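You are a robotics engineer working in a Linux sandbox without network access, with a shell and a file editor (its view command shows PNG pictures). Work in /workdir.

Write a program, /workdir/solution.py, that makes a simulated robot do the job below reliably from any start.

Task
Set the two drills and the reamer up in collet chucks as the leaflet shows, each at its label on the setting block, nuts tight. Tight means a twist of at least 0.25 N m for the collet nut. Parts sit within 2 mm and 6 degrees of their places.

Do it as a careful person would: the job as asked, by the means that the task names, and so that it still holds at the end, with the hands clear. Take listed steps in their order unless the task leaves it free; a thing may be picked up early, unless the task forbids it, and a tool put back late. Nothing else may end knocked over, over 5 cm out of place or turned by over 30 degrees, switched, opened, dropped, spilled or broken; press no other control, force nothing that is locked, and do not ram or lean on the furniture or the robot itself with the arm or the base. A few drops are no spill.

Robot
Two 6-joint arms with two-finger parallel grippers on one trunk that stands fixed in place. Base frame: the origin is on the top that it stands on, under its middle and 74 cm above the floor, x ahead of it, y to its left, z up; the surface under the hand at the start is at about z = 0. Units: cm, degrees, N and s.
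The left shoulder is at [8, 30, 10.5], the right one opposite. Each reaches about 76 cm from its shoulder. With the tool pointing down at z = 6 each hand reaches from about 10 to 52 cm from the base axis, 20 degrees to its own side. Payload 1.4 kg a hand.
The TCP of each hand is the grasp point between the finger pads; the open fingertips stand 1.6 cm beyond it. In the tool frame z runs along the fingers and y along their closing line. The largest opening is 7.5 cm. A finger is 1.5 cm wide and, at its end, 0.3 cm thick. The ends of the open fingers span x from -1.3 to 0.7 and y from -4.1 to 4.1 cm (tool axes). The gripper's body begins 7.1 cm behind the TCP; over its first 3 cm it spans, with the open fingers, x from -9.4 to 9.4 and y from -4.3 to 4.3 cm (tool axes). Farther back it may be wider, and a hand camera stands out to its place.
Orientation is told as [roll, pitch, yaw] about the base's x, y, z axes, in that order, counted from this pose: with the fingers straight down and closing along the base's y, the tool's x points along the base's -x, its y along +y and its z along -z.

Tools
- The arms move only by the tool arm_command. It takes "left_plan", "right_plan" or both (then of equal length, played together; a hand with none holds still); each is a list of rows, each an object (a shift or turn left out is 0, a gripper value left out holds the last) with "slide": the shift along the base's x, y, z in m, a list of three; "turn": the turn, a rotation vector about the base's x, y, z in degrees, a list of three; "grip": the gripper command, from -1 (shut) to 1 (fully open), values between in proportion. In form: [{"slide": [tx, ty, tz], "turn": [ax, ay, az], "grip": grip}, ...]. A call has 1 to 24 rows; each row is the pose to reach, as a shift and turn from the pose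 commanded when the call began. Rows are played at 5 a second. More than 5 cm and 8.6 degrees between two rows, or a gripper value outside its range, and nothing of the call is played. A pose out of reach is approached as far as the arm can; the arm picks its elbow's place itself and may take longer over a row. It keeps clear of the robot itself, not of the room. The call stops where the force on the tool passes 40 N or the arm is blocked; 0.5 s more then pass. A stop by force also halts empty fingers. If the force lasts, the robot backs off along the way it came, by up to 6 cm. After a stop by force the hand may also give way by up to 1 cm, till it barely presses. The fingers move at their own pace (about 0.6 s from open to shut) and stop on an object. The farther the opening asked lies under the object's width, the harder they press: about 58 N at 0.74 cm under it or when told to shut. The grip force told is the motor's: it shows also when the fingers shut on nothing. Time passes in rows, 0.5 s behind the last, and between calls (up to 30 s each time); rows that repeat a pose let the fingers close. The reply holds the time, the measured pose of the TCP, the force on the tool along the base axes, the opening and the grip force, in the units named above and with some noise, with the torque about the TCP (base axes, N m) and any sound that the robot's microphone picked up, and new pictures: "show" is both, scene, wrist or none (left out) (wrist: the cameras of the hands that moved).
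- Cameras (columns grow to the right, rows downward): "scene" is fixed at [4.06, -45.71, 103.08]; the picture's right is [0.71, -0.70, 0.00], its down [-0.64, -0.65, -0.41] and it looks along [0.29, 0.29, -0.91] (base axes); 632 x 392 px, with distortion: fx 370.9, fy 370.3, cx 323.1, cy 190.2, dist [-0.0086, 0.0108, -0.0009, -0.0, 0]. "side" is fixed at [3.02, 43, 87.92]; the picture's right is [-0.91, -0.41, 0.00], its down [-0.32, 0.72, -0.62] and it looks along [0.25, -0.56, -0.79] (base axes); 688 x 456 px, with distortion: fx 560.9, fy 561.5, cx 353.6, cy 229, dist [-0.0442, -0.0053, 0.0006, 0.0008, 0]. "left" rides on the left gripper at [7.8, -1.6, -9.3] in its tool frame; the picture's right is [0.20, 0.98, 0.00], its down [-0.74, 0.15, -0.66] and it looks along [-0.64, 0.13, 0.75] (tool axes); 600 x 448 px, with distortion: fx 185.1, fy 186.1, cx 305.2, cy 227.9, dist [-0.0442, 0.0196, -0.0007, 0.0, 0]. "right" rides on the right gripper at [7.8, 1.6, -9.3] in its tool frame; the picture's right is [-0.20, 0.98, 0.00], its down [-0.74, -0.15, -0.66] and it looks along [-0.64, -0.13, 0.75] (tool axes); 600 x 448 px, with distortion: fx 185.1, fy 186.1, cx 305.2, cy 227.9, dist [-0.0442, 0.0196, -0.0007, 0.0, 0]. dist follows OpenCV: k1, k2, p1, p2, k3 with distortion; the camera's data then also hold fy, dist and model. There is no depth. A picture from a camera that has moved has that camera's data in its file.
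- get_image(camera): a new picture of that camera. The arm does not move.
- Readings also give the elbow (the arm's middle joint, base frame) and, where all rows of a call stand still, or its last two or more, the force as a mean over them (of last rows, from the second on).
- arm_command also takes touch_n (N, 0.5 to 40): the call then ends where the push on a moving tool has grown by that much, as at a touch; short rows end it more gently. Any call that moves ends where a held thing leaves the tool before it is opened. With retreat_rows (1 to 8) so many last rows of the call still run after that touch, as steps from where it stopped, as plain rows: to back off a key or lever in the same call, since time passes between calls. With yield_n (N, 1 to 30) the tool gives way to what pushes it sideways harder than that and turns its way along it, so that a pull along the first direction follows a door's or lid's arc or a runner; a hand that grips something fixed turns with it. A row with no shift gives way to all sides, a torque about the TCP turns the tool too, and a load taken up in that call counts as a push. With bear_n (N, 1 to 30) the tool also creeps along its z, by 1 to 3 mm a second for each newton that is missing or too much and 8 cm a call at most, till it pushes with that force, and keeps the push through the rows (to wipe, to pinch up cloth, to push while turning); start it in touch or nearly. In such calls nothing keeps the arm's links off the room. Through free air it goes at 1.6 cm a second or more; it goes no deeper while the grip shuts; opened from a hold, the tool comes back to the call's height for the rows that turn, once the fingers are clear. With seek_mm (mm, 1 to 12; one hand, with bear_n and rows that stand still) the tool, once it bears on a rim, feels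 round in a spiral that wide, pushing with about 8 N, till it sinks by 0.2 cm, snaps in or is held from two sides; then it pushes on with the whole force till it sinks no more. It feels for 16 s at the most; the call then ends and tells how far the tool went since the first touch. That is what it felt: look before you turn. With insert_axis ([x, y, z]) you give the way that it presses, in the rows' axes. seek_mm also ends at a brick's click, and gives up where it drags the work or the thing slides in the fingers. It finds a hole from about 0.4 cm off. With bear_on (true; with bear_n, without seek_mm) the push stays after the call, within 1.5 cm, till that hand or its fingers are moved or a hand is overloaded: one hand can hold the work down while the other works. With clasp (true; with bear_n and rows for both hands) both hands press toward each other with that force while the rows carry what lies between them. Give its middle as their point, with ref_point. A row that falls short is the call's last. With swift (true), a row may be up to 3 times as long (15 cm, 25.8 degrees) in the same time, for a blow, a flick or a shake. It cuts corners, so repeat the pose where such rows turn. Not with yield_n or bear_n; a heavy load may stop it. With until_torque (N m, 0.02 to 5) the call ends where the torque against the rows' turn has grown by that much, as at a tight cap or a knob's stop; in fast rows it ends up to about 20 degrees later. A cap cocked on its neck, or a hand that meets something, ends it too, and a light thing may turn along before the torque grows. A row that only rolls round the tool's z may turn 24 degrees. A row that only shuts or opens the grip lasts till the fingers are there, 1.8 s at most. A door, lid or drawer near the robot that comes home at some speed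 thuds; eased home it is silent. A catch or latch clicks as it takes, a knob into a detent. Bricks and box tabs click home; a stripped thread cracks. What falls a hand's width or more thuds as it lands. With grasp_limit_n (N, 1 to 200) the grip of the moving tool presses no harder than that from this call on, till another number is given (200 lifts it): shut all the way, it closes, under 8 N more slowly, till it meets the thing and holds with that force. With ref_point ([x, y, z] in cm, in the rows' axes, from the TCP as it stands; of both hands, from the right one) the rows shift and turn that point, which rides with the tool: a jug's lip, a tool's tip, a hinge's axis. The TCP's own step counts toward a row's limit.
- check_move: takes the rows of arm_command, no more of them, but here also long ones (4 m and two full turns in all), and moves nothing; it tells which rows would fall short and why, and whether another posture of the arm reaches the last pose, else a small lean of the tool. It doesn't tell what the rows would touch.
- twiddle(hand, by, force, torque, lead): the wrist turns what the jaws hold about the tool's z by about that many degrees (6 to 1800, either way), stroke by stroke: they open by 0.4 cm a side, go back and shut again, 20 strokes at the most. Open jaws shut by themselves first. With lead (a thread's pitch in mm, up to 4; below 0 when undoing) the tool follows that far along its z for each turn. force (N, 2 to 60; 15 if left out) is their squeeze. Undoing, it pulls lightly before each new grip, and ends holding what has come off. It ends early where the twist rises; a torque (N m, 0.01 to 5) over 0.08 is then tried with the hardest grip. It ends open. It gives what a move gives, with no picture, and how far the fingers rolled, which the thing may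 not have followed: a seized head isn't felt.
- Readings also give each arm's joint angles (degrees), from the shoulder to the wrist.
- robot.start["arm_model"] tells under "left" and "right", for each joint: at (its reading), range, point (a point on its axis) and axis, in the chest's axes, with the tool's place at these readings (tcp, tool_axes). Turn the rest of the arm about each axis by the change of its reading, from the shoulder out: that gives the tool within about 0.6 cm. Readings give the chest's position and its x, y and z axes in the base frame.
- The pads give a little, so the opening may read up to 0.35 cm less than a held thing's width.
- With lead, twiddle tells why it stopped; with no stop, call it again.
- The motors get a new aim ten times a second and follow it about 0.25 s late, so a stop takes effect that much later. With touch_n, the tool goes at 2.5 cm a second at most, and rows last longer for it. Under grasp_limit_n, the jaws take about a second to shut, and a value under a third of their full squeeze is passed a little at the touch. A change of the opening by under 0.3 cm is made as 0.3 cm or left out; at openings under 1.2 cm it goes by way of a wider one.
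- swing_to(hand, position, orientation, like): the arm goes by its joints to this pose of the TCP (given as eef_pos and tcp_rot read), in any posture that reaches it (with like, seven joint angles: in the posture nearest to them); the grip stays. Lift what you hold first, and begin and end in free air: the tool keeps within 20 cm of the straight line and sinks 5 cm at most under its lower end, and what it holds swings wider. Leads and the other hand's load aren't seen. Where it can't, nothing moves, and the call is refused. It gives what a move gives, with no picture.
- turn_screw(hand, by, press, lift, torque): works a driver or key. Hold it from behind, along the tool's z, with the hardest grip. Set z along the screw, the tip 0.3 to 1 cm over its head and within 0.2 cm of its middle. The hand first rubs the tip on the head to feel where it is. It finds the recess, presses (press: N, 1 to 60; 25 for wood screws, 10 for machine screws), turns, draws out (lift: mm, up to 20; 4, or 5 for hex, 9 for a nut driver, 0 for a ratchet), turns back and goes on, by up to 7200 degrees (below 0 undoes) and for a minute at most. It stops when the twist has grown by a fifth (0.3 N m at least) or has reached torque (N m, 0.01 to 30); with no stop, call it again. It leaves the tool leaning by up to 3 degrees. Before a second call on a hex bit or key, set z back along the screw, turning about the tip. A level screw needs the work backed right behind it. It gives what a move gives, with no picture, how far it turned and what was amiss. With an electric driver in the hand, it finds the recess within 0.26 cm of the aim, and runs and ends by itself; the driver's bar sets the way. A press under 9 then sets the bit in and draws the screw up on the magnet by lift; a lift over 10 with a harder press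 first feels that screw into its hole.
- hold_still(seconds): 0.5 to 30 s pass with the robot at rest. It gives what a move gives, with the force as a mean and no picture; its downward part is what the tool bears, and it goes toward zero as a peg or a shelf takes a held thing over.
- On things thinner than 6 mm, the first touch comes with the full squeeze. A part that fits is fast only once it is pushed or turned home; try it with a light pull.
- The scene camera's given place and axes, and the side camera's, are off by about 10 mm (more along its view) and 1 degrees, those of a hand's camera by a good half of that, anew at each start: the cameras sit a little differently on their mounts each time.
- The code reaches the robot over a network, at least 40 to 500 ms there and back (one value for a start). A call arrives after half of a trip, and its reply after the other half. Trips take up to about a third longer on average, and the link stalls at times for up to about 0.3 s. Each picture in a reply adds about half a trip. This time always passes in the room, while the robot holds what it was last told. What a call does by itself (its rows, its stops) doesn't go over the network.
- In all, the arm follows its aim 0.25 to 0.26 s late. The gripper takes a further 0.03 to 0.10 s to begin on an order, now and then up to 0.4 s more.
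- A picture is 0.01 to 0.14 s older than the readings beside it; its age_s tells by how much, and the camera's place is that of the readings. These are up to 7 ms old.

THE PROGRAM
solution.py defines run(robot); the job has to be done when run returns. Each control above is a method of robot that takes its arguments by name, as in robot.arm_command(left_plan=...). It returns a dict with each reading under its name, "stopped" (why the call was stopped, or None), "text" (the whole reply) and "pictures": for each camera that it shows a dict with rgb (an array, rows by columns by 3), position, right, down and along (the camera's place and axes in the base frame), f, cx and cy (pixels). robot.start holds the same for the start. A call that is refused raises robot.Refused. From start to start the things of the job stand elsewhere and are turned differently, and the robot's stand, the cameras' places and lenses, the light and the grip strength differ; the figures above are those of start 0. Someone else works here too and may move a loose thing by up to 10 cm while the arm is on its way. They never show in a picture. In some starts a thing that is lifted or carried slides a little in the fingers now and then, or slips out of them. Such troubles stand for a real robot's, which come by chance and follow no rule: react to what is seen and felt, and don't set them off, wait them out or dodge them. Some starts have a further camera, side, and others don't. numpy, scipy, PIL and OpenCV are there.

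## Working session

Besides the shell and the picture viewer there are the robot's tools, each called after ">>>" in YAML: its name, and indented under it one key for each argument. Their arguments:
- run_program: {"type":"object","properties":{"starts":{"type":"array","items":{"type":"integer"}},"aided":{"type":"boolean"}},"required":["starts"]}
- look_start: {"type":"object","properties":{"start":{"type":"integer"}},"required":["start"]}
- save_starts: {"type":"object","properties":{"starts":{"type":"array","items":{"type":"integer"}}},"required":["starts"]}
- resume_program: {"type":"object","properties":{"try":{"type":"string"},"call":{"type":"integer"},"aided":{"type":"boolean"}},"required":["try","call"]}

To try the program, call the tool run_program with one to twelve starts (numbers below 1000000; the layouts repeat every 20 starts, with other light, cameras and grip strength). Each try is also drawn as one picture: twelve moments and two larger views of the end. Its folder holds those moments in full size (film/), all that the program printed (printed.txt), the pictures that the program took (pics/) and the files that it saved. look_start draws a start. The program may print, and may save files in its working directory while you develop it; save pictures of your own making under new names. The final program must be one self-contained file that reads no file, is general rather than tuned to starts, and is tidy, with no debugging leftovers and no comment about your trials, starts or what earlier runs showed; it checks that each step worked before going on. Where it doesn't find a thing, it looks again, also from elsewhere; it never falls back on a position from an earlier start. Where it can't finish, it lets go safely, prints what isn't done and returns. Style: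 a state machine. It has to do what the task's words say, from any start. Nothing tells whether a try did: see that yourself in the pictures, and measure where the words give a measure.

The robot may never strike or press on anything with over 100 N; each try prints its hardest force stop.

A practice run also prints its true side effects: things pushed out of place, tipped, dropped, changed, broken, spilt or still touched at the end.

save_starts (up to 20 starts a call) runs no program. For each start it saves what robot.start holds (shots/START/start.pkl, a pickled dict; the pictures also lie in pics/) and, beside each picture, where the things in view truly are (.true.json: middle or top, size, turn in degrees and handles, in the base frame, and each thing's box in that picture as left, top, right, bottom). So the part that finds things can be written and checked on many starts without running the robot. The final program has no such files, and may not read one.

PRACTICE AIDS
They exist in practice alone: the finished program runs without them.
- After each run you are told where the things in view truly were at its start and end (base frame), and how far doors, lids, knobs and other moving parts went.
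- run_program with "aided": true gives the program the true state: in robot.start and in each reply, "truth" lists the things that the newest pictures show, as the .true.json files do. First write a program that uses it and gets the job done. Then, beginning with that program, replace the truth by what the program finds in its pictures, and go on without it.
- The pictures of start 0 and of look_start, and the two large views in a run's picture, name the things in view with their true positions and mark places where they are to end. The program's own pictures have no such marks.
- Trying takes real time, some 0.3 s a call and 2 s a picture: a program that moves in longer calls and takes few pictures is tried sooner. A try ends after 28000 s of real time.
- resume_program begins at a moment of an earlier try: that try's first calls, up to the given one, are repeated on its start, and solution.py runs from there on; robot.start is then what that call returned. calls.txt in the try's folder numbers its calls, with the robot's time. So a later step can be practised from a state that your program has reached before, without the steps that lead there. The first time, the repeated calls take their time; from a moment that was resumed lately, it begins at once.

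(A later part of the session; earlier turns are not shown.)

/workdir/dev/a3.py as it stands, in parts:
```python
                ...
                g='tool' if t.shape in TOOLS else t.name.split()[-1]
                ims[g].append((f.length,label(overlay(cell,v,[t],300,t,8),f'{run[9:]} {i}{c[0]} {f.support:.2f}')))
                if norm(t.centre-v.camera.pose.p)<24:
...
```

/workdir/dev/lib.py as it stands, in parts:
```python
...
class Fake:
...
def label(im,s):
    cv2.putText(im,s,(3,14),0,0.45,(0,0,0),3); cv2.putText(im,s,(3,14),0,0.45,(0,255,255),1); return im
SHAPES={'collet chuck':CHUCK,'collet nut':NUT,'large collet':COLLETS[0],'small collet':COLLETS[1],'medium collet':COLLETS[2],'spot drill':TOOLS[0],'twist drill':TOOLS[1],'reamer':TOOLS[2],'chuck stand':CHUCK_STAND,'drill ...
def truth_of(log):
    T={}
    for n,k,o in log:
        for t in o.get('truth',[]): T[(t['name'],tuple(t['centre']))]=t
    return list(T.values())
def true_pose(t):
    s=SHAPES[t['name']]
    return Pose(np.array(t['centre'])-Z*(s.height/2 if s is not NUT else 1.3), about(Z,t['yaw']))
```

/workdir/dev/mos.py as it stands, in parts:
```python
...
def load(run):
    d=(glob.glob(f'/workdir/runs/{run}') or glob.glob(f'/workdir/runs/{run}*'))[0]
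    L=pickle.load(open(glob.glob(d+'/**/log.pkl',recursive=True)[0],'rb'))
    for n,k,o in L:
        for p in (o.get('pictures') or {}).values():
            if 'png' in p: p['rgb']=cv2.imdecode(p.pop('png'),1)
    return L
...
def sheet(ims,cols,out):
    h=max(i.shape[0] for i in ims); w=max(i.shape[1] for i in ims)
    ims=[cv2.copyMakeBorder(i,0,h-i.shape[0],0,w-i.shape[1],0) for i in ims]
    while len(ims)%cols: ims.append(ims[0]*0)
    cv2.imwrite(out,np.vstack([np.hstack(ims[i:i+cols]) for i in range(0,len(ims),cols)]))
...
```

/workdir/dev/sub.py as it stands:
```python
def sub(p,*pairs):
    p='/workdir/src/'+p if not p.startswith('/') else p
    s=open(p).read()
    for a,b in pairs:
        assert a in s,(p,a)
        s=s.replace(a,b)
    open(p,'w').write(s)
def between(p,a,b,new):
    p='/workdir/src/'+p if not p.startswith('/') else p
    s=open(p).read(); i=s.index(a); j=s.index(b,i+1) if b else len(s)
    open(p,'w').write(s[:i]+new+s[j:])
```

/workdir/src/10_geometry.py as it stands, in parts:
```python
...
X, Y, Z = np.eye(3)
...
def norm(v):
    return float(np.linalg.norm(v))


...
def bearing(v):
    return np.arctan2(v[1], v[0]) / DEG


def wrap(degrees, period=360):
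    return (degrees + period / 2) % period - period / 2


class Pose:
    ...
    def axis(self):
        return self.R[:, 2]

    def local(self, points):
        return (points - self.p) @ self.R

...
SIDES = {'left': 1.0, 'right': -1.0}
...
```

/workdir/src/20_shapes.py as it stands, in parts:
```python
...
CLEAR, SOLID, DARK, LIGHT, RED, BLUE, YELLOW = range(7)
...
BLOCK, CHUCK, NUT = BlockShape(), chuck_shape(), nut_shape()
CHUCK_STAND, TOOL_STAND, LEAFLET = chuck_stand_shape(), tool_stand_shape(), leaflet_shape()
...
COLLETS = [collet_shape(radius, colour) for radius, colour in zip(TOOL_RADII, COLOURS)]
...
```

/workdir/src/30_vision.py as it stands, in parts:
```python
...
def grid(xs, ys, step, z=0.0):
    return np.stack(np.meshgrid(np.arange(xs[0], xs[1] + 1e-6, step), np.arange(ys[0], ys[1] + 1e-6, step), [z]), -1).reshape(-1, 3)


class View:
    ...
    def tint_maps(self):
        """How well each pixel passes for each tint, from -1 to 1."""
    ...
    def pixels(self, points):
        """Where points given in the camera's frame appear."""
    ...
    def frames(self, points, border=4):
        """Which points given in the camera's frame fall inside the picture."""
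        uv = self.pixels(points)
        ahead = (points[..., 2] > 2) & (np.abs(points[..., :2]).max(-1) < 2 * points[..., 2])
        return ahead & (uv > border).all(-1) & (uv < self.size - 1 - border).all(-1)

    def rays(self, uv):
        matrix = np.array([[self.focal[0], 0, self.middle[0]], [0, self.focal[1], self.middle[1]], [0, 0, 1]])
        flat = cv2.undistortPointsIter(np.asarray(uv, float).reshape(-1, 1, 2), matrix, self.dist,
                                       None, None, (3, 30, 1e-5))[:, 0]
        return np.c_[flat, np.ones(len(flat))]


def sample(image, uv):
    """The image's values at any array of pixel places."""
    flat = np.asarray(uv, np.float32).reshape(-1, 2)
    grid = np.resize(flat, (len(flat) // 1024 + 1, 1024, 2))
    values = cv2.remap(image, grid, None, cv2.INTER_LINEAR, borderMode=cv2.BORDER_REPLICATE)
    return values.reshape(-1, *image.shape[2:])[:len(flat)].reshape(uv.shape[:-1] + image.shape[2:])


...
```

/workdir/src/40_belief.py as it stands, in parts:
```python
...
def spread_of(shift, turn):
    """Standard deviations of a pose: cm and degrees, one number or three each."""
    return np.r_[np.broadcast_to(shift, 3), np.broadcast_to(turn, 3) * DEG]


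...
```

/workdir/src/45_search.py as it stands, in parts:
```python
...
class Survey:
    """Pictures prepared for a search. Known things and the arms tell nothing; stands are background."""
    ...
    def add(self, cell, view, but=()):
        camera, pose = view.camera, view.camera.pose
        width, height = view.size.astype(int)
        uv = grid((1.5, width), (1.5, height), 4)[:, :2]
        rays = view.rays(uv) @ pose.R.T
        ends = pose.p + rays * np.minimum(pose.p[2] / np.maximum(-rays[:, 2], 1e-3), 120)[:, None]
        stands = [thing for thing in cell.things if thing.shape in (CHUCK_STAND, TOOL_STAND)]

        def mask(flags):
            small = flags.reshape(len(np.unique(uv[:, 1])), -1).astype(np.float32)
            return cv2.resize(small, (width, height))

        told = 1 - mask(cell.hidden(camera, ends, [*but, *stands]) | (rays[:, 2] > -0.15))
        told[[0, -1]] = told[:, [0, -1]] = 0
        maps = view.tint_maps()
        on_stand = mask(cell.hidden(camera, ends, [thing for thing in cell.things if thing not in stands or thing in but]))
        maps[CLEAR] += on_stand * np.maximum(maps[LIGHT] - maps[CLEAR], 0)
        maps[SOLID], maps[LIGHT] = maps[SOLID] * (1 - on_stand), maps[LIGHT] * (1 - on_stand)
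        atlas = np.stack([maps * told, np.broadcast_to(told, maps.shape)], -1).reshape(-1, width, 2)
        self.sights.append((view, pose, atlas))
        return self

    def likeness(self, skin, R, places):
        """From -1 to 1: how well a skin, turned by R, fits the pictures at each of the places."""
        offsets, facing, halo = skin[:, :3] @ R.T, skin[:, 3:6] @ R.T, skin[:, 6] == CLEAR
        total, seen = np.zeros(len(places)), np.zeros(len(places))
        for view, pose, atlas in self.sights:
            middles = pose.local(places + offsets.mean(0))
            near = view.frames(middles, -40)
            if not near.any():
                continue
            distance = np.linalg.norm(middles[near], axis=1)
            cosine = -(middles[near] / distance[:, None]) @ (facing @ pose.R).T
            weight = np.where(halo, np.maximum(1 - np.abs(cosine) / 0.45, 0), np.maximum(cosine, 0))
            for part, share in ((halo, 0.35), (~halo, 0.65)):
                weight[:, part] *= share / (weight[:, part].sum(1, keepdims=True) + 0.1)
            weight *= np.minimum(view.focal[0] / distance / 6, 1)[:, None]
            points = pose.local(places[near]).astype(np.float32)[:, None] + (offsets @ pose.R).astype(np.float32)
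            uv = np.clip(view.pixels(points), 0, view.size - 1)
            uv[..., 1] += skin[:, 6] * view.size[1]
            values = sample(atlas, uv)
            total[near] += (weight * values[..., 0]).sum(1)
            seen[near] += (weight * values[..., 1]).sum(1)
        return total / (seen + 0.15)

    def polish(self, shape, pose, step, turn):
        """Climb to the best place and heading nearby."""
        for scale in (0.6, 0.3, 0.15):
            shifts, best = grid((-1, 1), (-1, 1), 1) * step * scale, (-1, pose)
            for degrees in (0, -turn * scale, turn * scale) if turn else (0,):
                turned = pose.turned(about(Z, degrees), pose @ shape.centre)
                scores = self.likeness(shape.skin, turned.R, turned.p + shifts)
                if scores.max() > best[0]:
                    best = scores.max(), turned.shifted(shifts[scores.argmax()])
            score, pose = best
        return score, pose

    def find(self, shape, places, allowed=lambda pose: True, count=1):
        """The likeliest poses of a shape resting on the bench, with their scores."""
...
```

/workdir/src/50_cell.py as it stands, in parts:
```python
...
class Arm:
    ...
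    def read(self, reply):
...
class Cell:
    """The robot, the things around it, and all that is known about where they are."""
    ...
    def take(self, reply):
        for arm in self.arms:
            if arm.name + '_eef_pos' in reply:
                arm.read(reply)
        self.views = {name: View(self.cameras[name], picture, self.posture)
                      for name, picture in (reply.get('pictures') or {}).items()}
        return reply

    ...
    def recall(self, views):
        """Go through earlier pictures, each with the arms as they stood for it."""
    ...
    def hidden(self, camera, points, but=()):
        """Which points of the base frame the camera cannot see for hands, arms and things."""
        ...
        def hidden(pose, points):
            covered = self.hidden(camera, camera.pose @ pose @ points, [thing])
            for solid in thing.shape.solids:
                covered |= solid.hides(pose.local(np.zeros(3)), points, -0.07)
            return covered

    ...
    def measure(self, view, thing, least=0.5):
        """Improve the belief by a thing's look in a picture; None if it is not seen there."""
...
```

```bash
cd /workdir && cat runs/005_start2/notes.txt; python3 dev/mos.py 005_start2 4 0.75 1 2 3 4r 5 6 7 9
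```

```text
[1] right [-54.86  -4.89  88.49  84.51  90.23   0.13]
[2] right [-5.35 -5.6  89.55 84.15 89.61 -0.44]
[3] right [39.94 -4.64 88.71 84.13 89.99 -0.05]
[5] left [-9.9  -5.4  89.01 84.49 90.02  0.09]
[6] left [29.37 -5.42 89.56 84.06 89.67 -0.62]
[7] left [65.23 -4.97 88.32 84.45 90.19  0.42]
```

View /workdir/v/o.png

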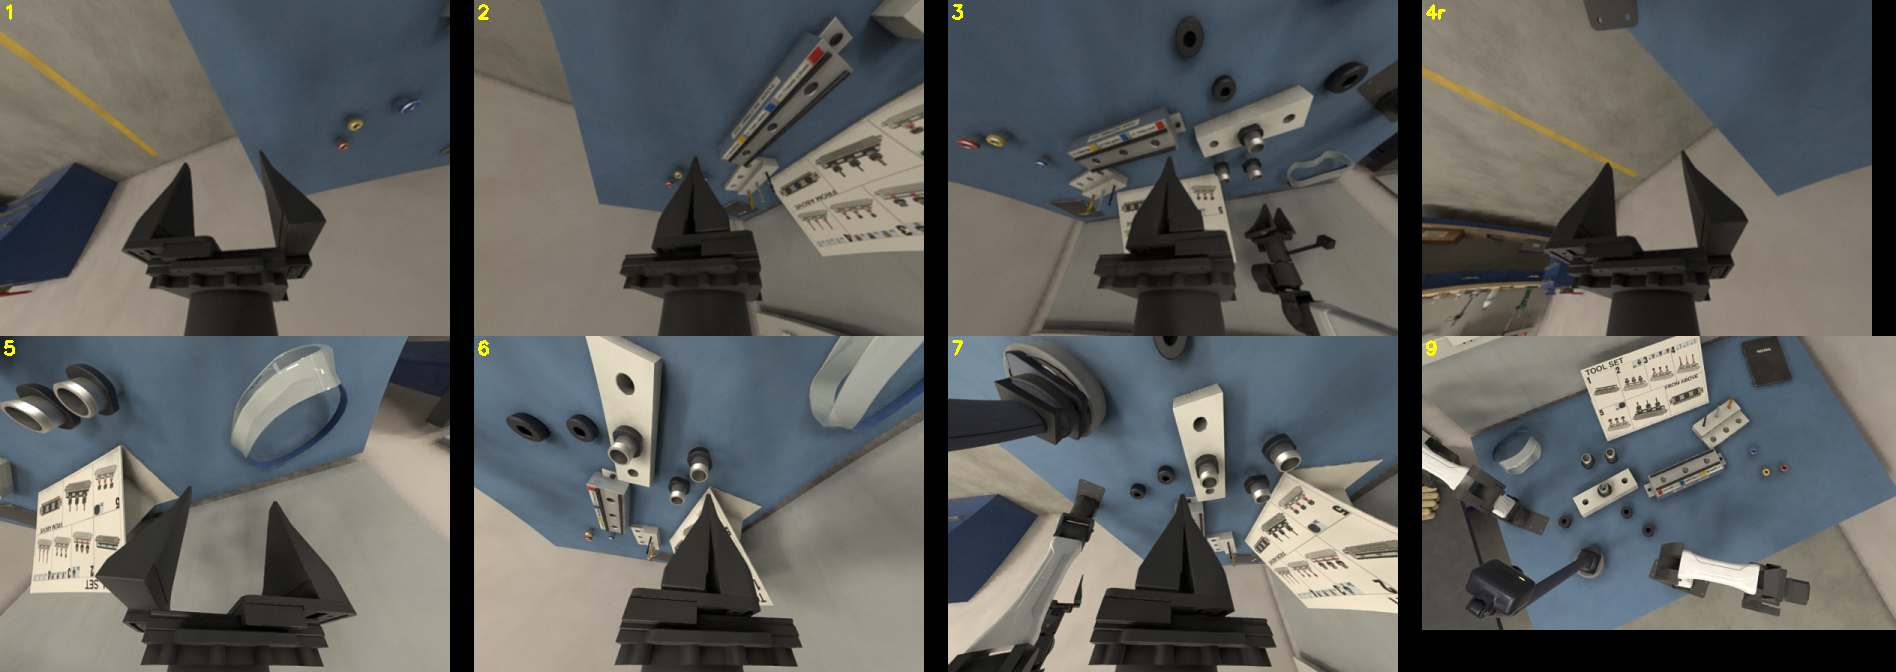

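>>> run_program:
  starts: [20,25,33,34,35]
  aided: true

```text
start 20: the program ran to its end; ended at 30 s after 9 calls; force stops 0; side effects: none; picture: runs/006_start20/film.png
truly, at the start (base frame, cm): collet chuck middle [46.1, 18.6, 5.1], turned -111.0 degrees; large collet middle [19.3, -49.2, 1.8], turned 59.0 degrees; spot drill middle [43.9, -54.8, 5.7], turned -80.0 degrees; collet chuck middle [52.5, 0.5, 2.4], turned 78.0 degrees; small collet middle [19.4, -56.2, 1.8], turned 115.0 degrees; twist drill middle [41.8, -42.6, 5.7], turned -80.0 degrees; collet chuck middle [37.5, -6.8, 2.4], turned 38.0 degrees; medium collet middle [13.9, -41.8, 1.8], turned -141.0 degrees; reamer middle [42.9, -48.7, 5.7], turned -80.0 degrees; collet nut middle [12.4, 9.1, 1.3], turned 178.0 degrees; collet nut middle [26.6, 11.8, 1.3], turned -85.0 degrees; collet nut middle [14.7, -4.7, 1.3], turned 28.0 degrees; chuck stand middle [43.3, 11.4, 2.3], turned -111.0 degrees; drill stand middle [39.9, -49.2, 1.7], turned -80.0 degrees; safety goggles middle [64.0, 35.0, 3.7], turned -70.0 degrees; notebook middle [61.0, -68.0, 0.7], turned -102.0 degrees
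truly, at the end (base frame, cm): collet chuck middle [46.1, 18.6, 5.1], turned -111.0 degrees; large collet middle [19.3, -49.2, 1.8], turned 59.0 degrees; spot drill middle [43.9, -54.8, 5.7], turned -80.0 degrees; collet chuck middle [52.5, 0.5, 2.4], turned 78.0 degrees; small collet middle [19.4, -56.2, 1.8], turned 115.0 degrees; twist drill middle [41.8, -42.6, 5.7], turned -80.0 degrees; collet chuck middle [37.5, -6.8, 2.4], turned 38.0 degrees; medium collet middle [13.9, -41.8, 1.8], turned -141.0 degrees; reamer middle [42.9, -48.7, 5.7], turned -80.0 degrees; collet nut middle [12.4, 9.1, 1.3], turned 178.0 degrees; collet nut middle [26.6, 11.8, 1.3], turned -85.0 degrees; collet nut middle [14.7, -4.7, 1.3], turned 28.0 degrees; drill stand middle [39.9, -49.2, 1.7], turned -80.0 degrees

start 25: the program ran to its end; ended at 24 s after 9 calls; force stops 0; side effects: none; picture: runs/006_start25/film.png
truly, at the start (base frame, cm): collet chuck middle [51.2, 11.3, 4.5], turned 167.0 degrees; large collet middle [30.0, -46.4, 2.2], turned -108.0 degrees; spot drill middle [33.9, -54.2, 5.7], turned -108.0 degrees; collet chuck middle [21.6, 4.9, 2.1], turned 85.0 degrees; small collet middle [13.0, -56.4, 1.8], turned 90.0 degrees; twist drill middle [37.6, -42.4, 5.7], turned -108.0 degrees; collet chuck middle [41.1, -16.7, 4.5], turned 34.0 degrees; medium collet middle [16.4, -33.0, 1.8], turned -31.0 degrees; reamer middle [35.7, -48.3, 5.7], turned -108.0 degrees; collet nut middle [17.0, 20.4, 1.3], turned 30.0 degrees; collet nut middle [15.8, 9.3, 1.3], turned 161.0 degrees; collet nut middle [15.2, -0.6, 1.3], turned 55.0 degrees; drill stand middle [32.9, -47.4, 1.7], turned -108.0 degrees; safety goggles middle [59.0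, 30.0, 3.7], turned -70.0 degrees; chuck stand middle [33.8, 9.5, 2.3], turned -94.0 degrees; leaflet middle [58.6, -30.3, 13.3], turned -83.0 degrees
truly, at the end (base frame, cm): collet chuck middle [51.2, 11.3, 4.5], turned 167.0 degrees; large collet middle [30.0, -46.4, 2.2], turned -108.0 degrees; spot drill middle [33.9, -54.2, 5.7], turned -108.0 degrees; collet chuck middle [21.6, 4.9, 2.1], turned 85.0 degrees; small collet middle [13.0, -56.4, 1.8], turned 90.0 degrees; twist drill middle [37.6, -42.4, 5.7], turned -108.0 degrees; collet chuck middle [41.1, -16.7, 4.5], turned 34.0 degrees; medium collet middle [16.4, -33.0, 1.8], turned -31.0 degrees; reamer middle [35.7, -48.3, 5.7], turned -108.0 degrees; collet nut middle [17.0, 20.4, 1.3], turned 30.0 degrees; collet nut middle [15.8, 9.3, 1.3], turned 161.0 degrees; collet nut middle [15.2, -0.6, 1.3], turned 55.0 degrees; drill stand middle [32.9, -47.4, 1.7], turned -108.0 degrees

start 33: the program ran to its end; ended at 28 s after 9 calls; force stops 0; side effects: none; picture: runs/006_start33/film.png
truly, at the start (base frame, cm): collet chuck middle [53.8, 11.2, 2.1], turned 90.0 degrees; large collet middle [35.7, -44.9, 2.2], turned -112.0 degrees; spot drill middle [38.9, -53.0, 5.7], turned -112.0 degrees; collet chuck middle [35.6, 5.6, 5.0], turned -96.0 degrees; small collet middle [24.6, -50.4, 1.8], turned 42.0 degrees; twist drill middle [43.6, -41.5, 5.7], turned -112.0 degrees; collet chuck middle [39.5, -3.7, 5.1], turned -96.0 degrees; medium collet middle [19.4, -47.4, 1.8], turned -124.0 degrees; reamer middle [41.2, -47.2, 5.7], turned -112.0 degrees; collet nut middle [20.2, 24.1, 1.3], turned -101.0 degrees; collet nut middle [27.0, 22.1, 1.3], turned 32.0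 degrees; collet nut middle [21.9, 10.4, 1.3], turned -166.0 degrees; drill stand middle [38.4, -46.1, 1.7], turned -112.0 degrees; safety goggles middle [64.0, 35.0, 3.7], turned -70.0 degrees; chuck stand middle [40.3, 4.0, 2.3], turned -96.0 degrees; notebook middle [61.0, -68.0, 0.7], turned -102.0 degrees
truly, at the end (base frame, cm): collet chuck middle [53.8, 11.2, 2.1], turned 90.0 degrees; large collet middle [35.7, -44.9, 2.2], turned -112.0 degrees; spot drill middle [38.9, -53.0, 5.7], turned -112.0 degrees; collet chuck middle [35.6, 5.6, 5.0], turned -96.0 degrees; small collet middle [24.6, -50.4, 1.8], turned 42.0 degrees; twist drill middle [43.6, -41.5, 5.7], turned -112.0 degrees; collet chuck middle [39.5, -3.7, 5.1], turned -96.0 degrees; medium collet middle [19.4, -47.4, 1.8], turned -124.0 degrees; reamer middle [41.2, -47.2, 5.7], turned -112.0 degrees; collet nut middle [20.2, 24.1, 1.3], turned -101.0 degrees; collet nut middle [27.0, 22.1, 1.3], turned 32.0 degrees; collet nut middle [21.9, 10.4, 1.3], turned -166.0 degrees; drill stand middle [38.4, -46.1, 1.7], turned -112.0 degrees

start 34: the program ran to its end; ended at 27 s after 9 calls; force stops 0; side effects: none; picture: runs/006_start34/film.png
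truly, at the start (base frame, cm): collet chuck middle [27.9, 42.4, 4.5], turned -114.0 degrees; large collet middle [31.0, -36.8, 1.8], turned -175.0 degrees; spot drill middle [41.8, -38.8, 5.7], turned -72.0 degrees; collet chuck middle [40.5, 24.8, 5.1], turned -113.0 degrees; small collet middle [24.3, -37.7, 1.8], turned 79.0 degrees; twist drill middle [37.9, -27.0, 5.7], turned -72.0 degrees; collet chuck middle [40.4, 7.8, 5.1], turned -106.0 degrees; medium collet middle [22.9, -26.7, 1.8], turned 23.0 degrees; reamer middle [39.9, -32.9, 5.7], turned -72.0 degrees; collet nut middle [22.4, 33.7, 1.3], turned -160.0 degrees; collet nut middle [26.2, 20.9, 1.3], turned 155.0 degrees; collet nut middle [7.3, 7.9, 1.3], turned -157.0 degrees; drill stand middle [37.0, -33.8, 1.7], turned -72.0 degrees; chuck stand middle [42.5, 15.3, 2.3], turned -106.0 degrees; safety goggles middle [64.0, 45.0, 3.7], turned -70.0 degrees; leaflet middle [64.7, -16.5, 13.3], turned -88.0 degrees
truly, at the end (base frame, cm): collet chuck middle [27.9, 42.4, 4.5], turned -114.0 degrees; large collet middle [31.0, -36.8, 1.8], turned -175.0 degrees; spot drill middle [41.8, -38.8, 5.7], turned -72.0 degrees; collet chuck middle [40.5, 24.8, 5.1], turned -113.0 degrees; small collet middle [24.3, -37.7, 1.8], turned 79.0 degrees; twist drill middle [37.9, -27.0, 5.7], turned -72.0 degrees; collet chuck middle [40.4, 7.8, 5.1], turned -106.0 degrees; medium collet middle [22.9, -26.7, 1.8], turned 23.0 degrees; reamer middle [39.9, -32.9, 5.7], turned -72.0 degrees; collet nut middle [22.4, 33.7, 1.3], turned -160.0 degrees; collet nut middle [26.2, 20.9, 1.3], turned 155.0 degrees; collet nut middle [7.3, 7.9, 1.3], turned -157.0 degrees; drill stand middle [37.0, -33.8, 1.7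], turned -72.0 degrees

start 35: the program ran to its end; ended at 31 s after 9 calls; force stops 0; side effects: none; picture: runs/006_start35/film.png
truly, at the start (base frame, cm): collet chuck middle [26.6, 30.9, 4.5], turned 26.0 degrees; large collet middle [19.9, -43.9, 1.8], turned -131.0 degrees; spot drill middle [44.9, -50.7, 5.7], turned -81.0 degrees; collet chuck middle [52.2, 9.1, 2.4], turned 76.0 degrees; small collet middle [26.8, -53.7, 1.8], turned 107.0 degrees; twist drill middle [43.0, -38.4, 5.7], turned -81.0 degrees; collet chuck middle [37.8, -1.0, 5.0], turned 22.0 degrees; medium collet middle [20.2, -34.5, 1.8], turned 126.0 degrees; reamer middle [43.9, -44.5, 5.7], turned -81.0 degrees; collet nut middle [19.0, 24.0, 1.3], turned 10.0 degrees; collet nut middle [15.9, 4.4, 1.3], turned -139.0 degrees; collet nut middle [19.4, -5.7, 1.3], turned -90.0 degrees; drill stand middle [41.0, -45.0, 1.7], turned -81.0 degrees; chuck stand middle [42.3, 10.6, 2.3], turned -102.0 degrees; safety goggles middle [64.0, 35.0, 3.7], turned -70.0 degrees; leaflet middle [65.7, -11.1, 13.3], turned -93.0 degrees
truly, at the end (base frame, cm): collet chuck middle [26.6, 30.9, 4.5], turned 26.0 degrees; large collet middle [19.9, -43.9, 1.8], turned -131.0 degrees; spot drill middle [44.9, -50.7, 5.7], turned -81.0 degrees; collet chuck middle [52.2, 9.1, 2.4], turned 76.0 degrees; small collet middle [26.8, -53.7, 1.8], turned 107.0 degrees; twist drill middle [43.0, -38.4, 5.7], turned -81.0 degrees; collet chuck middle [37.8, -1.0, 5.0], turned 22.0 degrees; medium collet middle [20.2, -34.5, 1.8], turned 126.0 degrees; reamer middle [43.9, -44.5, 5.7], turned -81.0 degrees; collet nut middle [19.0, 24.0, 1.3], turned 10.0 degrees; collet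 nut middle [15.9, 4.4, 1.3], turned -139.0 degrees; collet nut middle [19.4, -5.7, 1.3], turned -90.0 degrees; drill stand middle [41.0, -45.0, 1.7], turned -81.0 degrees
```

```bash
cd /workdir && python3 - <<'E'
exec(open('/workdir/dev/sub.py').read())
between('45_search.py',"        def mask(flags):","        maps[CLEAR] +=",'''        def mask(flags, grow):
            small = flags.reshape(len(np.unique(uv[:, 1])), -1).astype(np.float32)
            return cv2.dilate(cv2.resize(small, (width, height)), np.ones((grow, grow)))

        told = 1 - mask(cell.hidden(camera, ends, [*but, *stands]) | (rays[:, 2] > -0.15), 5)
        told[[0, -1]] = told[:, [0, -1]] = 0
        maps = view.tint_maps()
        others = [thing for thing in cell.things if thing not in stands or thing in but]
        on_stand = mask(cell.hidden(camera, ends, others), 3)
''')
between('45_search.py',"        total, seen = np.zeros","    def polish",'''        groups = np.c_[~halo, halo].astype(np.float32)
        total, seen = np.zeros((2, len(places), 2))
        for view, pose, atlas in self.sights:
            middles = pose.local(places + offsets.mean(0))
            near = view.frames(middles, -40)
            if not near.any():
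                continue
            distance = np.linalg.norm(middles[near], axis=1, keepdims=True)
            cosine = -(middles[near] / distance) @ (facing @ pose.R).T
            weight = np.where(halo, np.maximum(1 - np.abs(cosine) / 0.45, 0), np.maximum(cosine, 0))
            worth = np.minimum(view.focal[0] / distance / 6, 1) / (weight @ groups + 0.1)
            points = pose.local(places[near]).astype(np.float32)[:, None] + (offsets @ pose.R).astype(np.float32)
            uv = np.clip(view.pixels(points), 0, view.size - 1)
            uv[..., 1] += skin[:, 6] * view.size[1]
            values = sample(atlas, uv)
            total[near] += (weight * values[..., 0]) @ groups * worth
            seen[near] += (weight * values[..., 1]) @ groups * worth
        body, around = (total / (seen + 0.3)).T
        return body - 0.4 * np.maximum(body - around, 0) if halo.any() else body

''')
sub('45_search.py',("self.sights.append((view, pose, atlas))","self.sights.append((view, pose, atlas))"))
E
cd dev; cat > f2.py <<'E'
from lib import *
def match(name,pose,shape,T):
    c=pose@shape.centre; ts=[t for t in T if SHAPES.get(t['name']) is shape]
    if not ts: return '?'
    t=min(ts,key=lambda t:norm(c-t['centre'])); d=norm((c-t['centre'])[:2])
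    return ('%.1f%s'%(d,'' if (t['tilt']>45)==(pose.axis[2]<.7) else 'TILT')+('/%d'%wrap(bearing(pose.R[:,0])-t['yaw'],360 if shape in(TOOL_STAND,LEAFLET) else 180) if shape.reach>4 and t['tilt']<45 else '')) if d<4 else 'X(%.0f,%.0f)'%(c[0],c[1])
AREA=grid((4,68),(-70,48),.6); COARSE=grid((14,72),(-66,40),1.2)
for run in ['005_start2','005_start17','006_start20','006_start25','006_start33','006_start34','006_start35']:
    L=load(run); T=truth_of(L); cell=Cell(Fake(L[0][2])); views=[]; t0=time.time()
    for i,(n,k,o) in enumerate(L):
        cell.take(o)
        for c,v in cell.views.items():
            for a in cell.arms:
                if v.camera is a.camera: cell.measure(v,a.hand)
            if (i in(1,2,3,5,6,7,9)) or (i==0 and c in SIDES): views.append(v)
    c=[(Survey().add(cell,v).find(BLOCK,AREA),v) for v in cell.recall(views)]
    print(run,'block',['%.2f(%.0f,%.0f)'%(x[0][0],*x[0][1].p[:2]) for x,v in c if x],'%.1fs'%(time.time()-t0))
    s,p=max((x[0] for x,v in c if x),key=lambda x:x[0])
    block=cell.add('block',BLOCK,p,spread_of((1.5,1.5,.02),(.02,.02,3)))
    views.sort(key=lambda v:-max([x[0][0] for x,w in c if x and w is v]+[0]))
    for shapes in([LEAFLET],[TOOL_STAND],[CHUCK_STAND],COLLETS+[NUT,CHUCK]):
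        S=Survey(); sup=[]
        for v in cell.recall(views):
            for t in cell.things[1:]:
                if t.shape is not LEAFLET: 
                    f=cell.measure(v,t); sup.append(f.support if f else 0)
            S.add(cell,v)
        out=[]
        for sh in shapes:
            t0=time.time(); n=3 if sh in(NUT,CHUCK) else 1
            r=S.find(sh,COARSE if sh.reach>8 else AREA,count=n+1); name=[k for k,x in SHAPES.items() if x is sh][0]
            out.append(name.split()[-1 if n>1 else 0]+' '+', '.join('%.2f %s'%(s,match(name,p,sh,T)) for s,p in r))
            if sh.reach>8: cell.add(name,sh,r[0][1],spread_of((.8,.8,.02),(.02,.02,3)))
        print('   ',' | '.join(out),end='' if len(shapes)==1 and sh is not CHUCK_STAND else '\n')
E
time python3 f2.py
```

```text
005_start2 block ['0.69(41,-19)', '0.19(27,50)', '0.60(40,-19)', '0.55(42,-18)', '0.40(40,-19)'] 1.2s
    leaflet 0.64 0.7/-2, 0.48 X(60,10)    drill 0.74 0.8/0, 0.60 X(53,16)    chuck 0.81 0.3/0, 0.57 X(54,7)
    large 0.60 0.7, 0.27 X(31,-12) | small 0.57 X(32,46), 0.24 X(12,45) | medium 0.46 0.6, 0.19 X(43,-27) | nut 0.88 0.4, 0.87 0.3, 0.81 0.3, 0.49 X(3,1) | chuck 0.60 0.4/-45, 0.57 X(4,0), 0.52 X(47,-18), 0.50 X(9,13)
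005_start17 block ['0.22(63,40)', '0.73(26,-18)', '0.52(25,-19)', '0.33(25,-17)', '0.39(25,-17)'] 1.1s
    leaflet 0.71 0.7/-2, 0.45 X(57,-29)    drill 0.77 0.2/-3, 0.65 X(34,13)    chuck 0.92 0.2/0, 0.57 3.8/1
    large 0.78 2.0 | small 0.43 0.2, 0.27 X(65,37) | medium 0.51 0.3, 0.11 X(36,-58) | nut 0.85 0.3, 0.68 0.4, 0.60 0.1, 0.50 X(45,-70) | chuck 0.70 0.3/-68, 0.69 0.1/-48, 0.61 0.2/-14, 0.48 X(65,-42)
006_start20 block ['0.60(31,-17)', '0.58(30,-19)', '0.42(32,-18)', '0.39(30,-18)'] 1.2s
    leaflet 0.72 0.9/0, 0.52 X(64,-13)    drill 0.79 0.7/0, 0.55 X(43,9)    chuck 0.74 0.6/-2, 0.59 X(30,-21)
    large 0.53 0.4, 0.34 X(27,-7) | small 0.50 0.3 | medium 0.43 0.4, 0.22 X(27,-25) | nut 0.83 0.4, 0.75 0.5, 0.69 0.5, 0.43 X(4,-38) | chuck 0.48 0.2, 0.35 X(53,-60), 0.30 X(65,-62), 0.28 X(51,49)
006_start25 block ['0.15(53,34)', '0.69(26,-23)', '0.13(26,-20)', '0.37(24,-26)'] 1.0s
    leaflet 0.63 0.8/0, 0.43 X(61,-39)    drill 0.78 0.9/1, 0.60 X(57,-43)    chuck 0.91 0.2/0, 0.63 X(53,-32)
    large 0.59 1.0, 0.41 X(23,-11) | small 0.59 1.0TILT, 0.23 X(23,-21) | medium 0.42 0.8TILT, 0.33 X(23,-28) | nut 0.72 0.7, 0.67 0.7, 0.60 0.9, 0.46 X(64,-68) | chuck 0.62 0.6/83, 0.61 0.3/31, 0.38 X(62,-67), 0.35 X(50,-64)
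006_start33 block ['0.54(31,-18)', '0.67(31,-17)', '0.17(30,-15)', '0.39(31,-18)'] 1.2s
    leaflet 0.73 0.9/-1, 0.45 X(62,-8)    drill 0.75 0.2/0, 0.42 X(41,5)    chuck 0.70 0.7/0, 0.40 X(66,-42)
    large 0.65 0.5 | small 0.51 0.3 | medium 0.61 0.3 | nut 0.84 0.5, 0.78 0.6, 0.63 0.8, 0.49 X(55,11) | chuck 0.65 0.5, 0.35 X(53,-61), 0.34 X(65,-63), 0.28 X(49,-61)
006_start34 block ['0.62(30,-6)', '0.43(31,-9)', '0.38(29,-8)'] 1.1s
    leaflet 0.75 1.5/-1, 0.55 X(64,-27)    drill 0.72 0.7/1, 0.56 X(33,-24)    chuck 0.66 0.9/-2, 0.54 X(41,11)
    large 0.71 1.0 | small 0.45 0.9 | medium 0.62 0.6 | nut 0.78 0.3, 0.66 0.5, 0.54 0.8, 0.50 X(52,-51) | chuck 0.44 0.4/-51, 0.39 0.3/-25, 0.37 X(51,-51), 0.32 X(68,-39)
006_start35 block ['0.08(67,33)', '0.67(30,-18)', '0.75(32,-16)', '0.50(30,-17)', '0.13(29,-38)', '0.26(33,-17)'] 1.2s
    leaflet 0.72 0.5/0, 0.41 X(67,-1)    drill 0.82 0.3/-1, 0.66 X(44,12)    chuck 0.82 0.4/1, 0.60 X(43,15)
    large 0.65 0.3 | small 0.45 0.4 | medium 0.53 0.2 | nut 0.79 0.1, 0.74 0.1, 0.62 0.3, 0.44 X(53,9) | chuck 0.55 0.2, 0.52 0.1/-31, 0.49 0.4/-62, 0.43 X(69,12)
real	1m2.341s
user	1m36.210s
sys	0m0.643s
```

```bash
cd /workdir/dev && cat > f3.py <<'E'
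from lib import *
AREA=grid((4,68),(-70,48),.6); COARSE=grid((14,72),(-66,40),1.2)
ims=[]
for run in sys.argv[1:]:
    L=load(run); T=truth_of(L); cell=Cell(Fake(L[0][2])); views=[]; t0=time.time()
    for i,(n,k,o) in enumerate(L):
        cell.take(o)
        for c,v in cell.views.items():
            for a in cell.arms:
                if v.camera is a.camera: cell.measure(v,a.hand)
            if (i in(1,2,3,5,6,7,9)) or (i==0 and c in SIDES): views.append(v); v.i=f'{i}{c[0]}'
    c=[(Survey().add(cell,v).find(BLOCK,AREA),v) for v in cell.recall(views)]
    s,p=max((x[0] for x,v in c if x),key=lambda x:x[0])
    block=cell.add('block',BLOCK,p,spread_of((1.5,1.5,.02),(.02,.02,3)))
    views.sort(key=lambda v:-max([x[0][0] for x,w in c if x and w is v]+[0]))
    for t in T:
        if 'stand' in t['name'] or t['name']=='leaflet': cell.add(t['name'],SHAPES[t['name']],true_pose(t),spread_of((.1,.1,.02),(.02,.02,.5)))
    for rep in range(2):
      S=Survey()
      for v in cell.recall(views):
        for t in cell.things[1:]:
            if t.shape is not LEAFLET: cell.measure(v,t)
        S.add(cell,v)
    for t in T:
        if t['name']!='collet chuck': continue
        row=[]
        for v,P,atlas in S.sights:
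            c=P.local(np.array(t['centre'],float))
            if not v.frames(c): continue
            u=v.pixels(c).astype(int); r=int(v.focal[0]/c[2]*7)
            h=int(v.size[1]); A=atlas[...,0].reshape(7,h,-1)
            vis=np.stack([A[CLEAR],A[LIGHT],A[DARK]],-1); vis=(np.clip(vis,0,1)*255+(1-atlas[:h,:,1:2])*100).clip(0,255).astype(np.uint8)
            crop=lambda im:cv2.resize(cv2.copyMakeBorder(im,400,400,400,400,0)[u[1]+400-r:u[1]+400+r,u[0]+400-r:u[0]+400+r],(130,130))
            one=Survey(); one.sights=[(v,P,atlas)]; p=true_pose(t)
            sc=one.likeness(CHUCK.skin,p.R,p.p[None])[0] if t['tilt']<10 else 0
            row.append(np.hstack([label(crop(np.clip(v.image*1.2,0,255).astype(np.uint8)[:,:,::-1].copy()),f'{v.i} {sc:.2f}'),crop(vis)]))
        row=(row+[row[0]*0]*7)[:7]; ims+=row
sheet(ims,7,'/workdir/v/o.png')
E
python3 f3.py 006_start20 006_start33 006_start34
```

```text
(no output)
```

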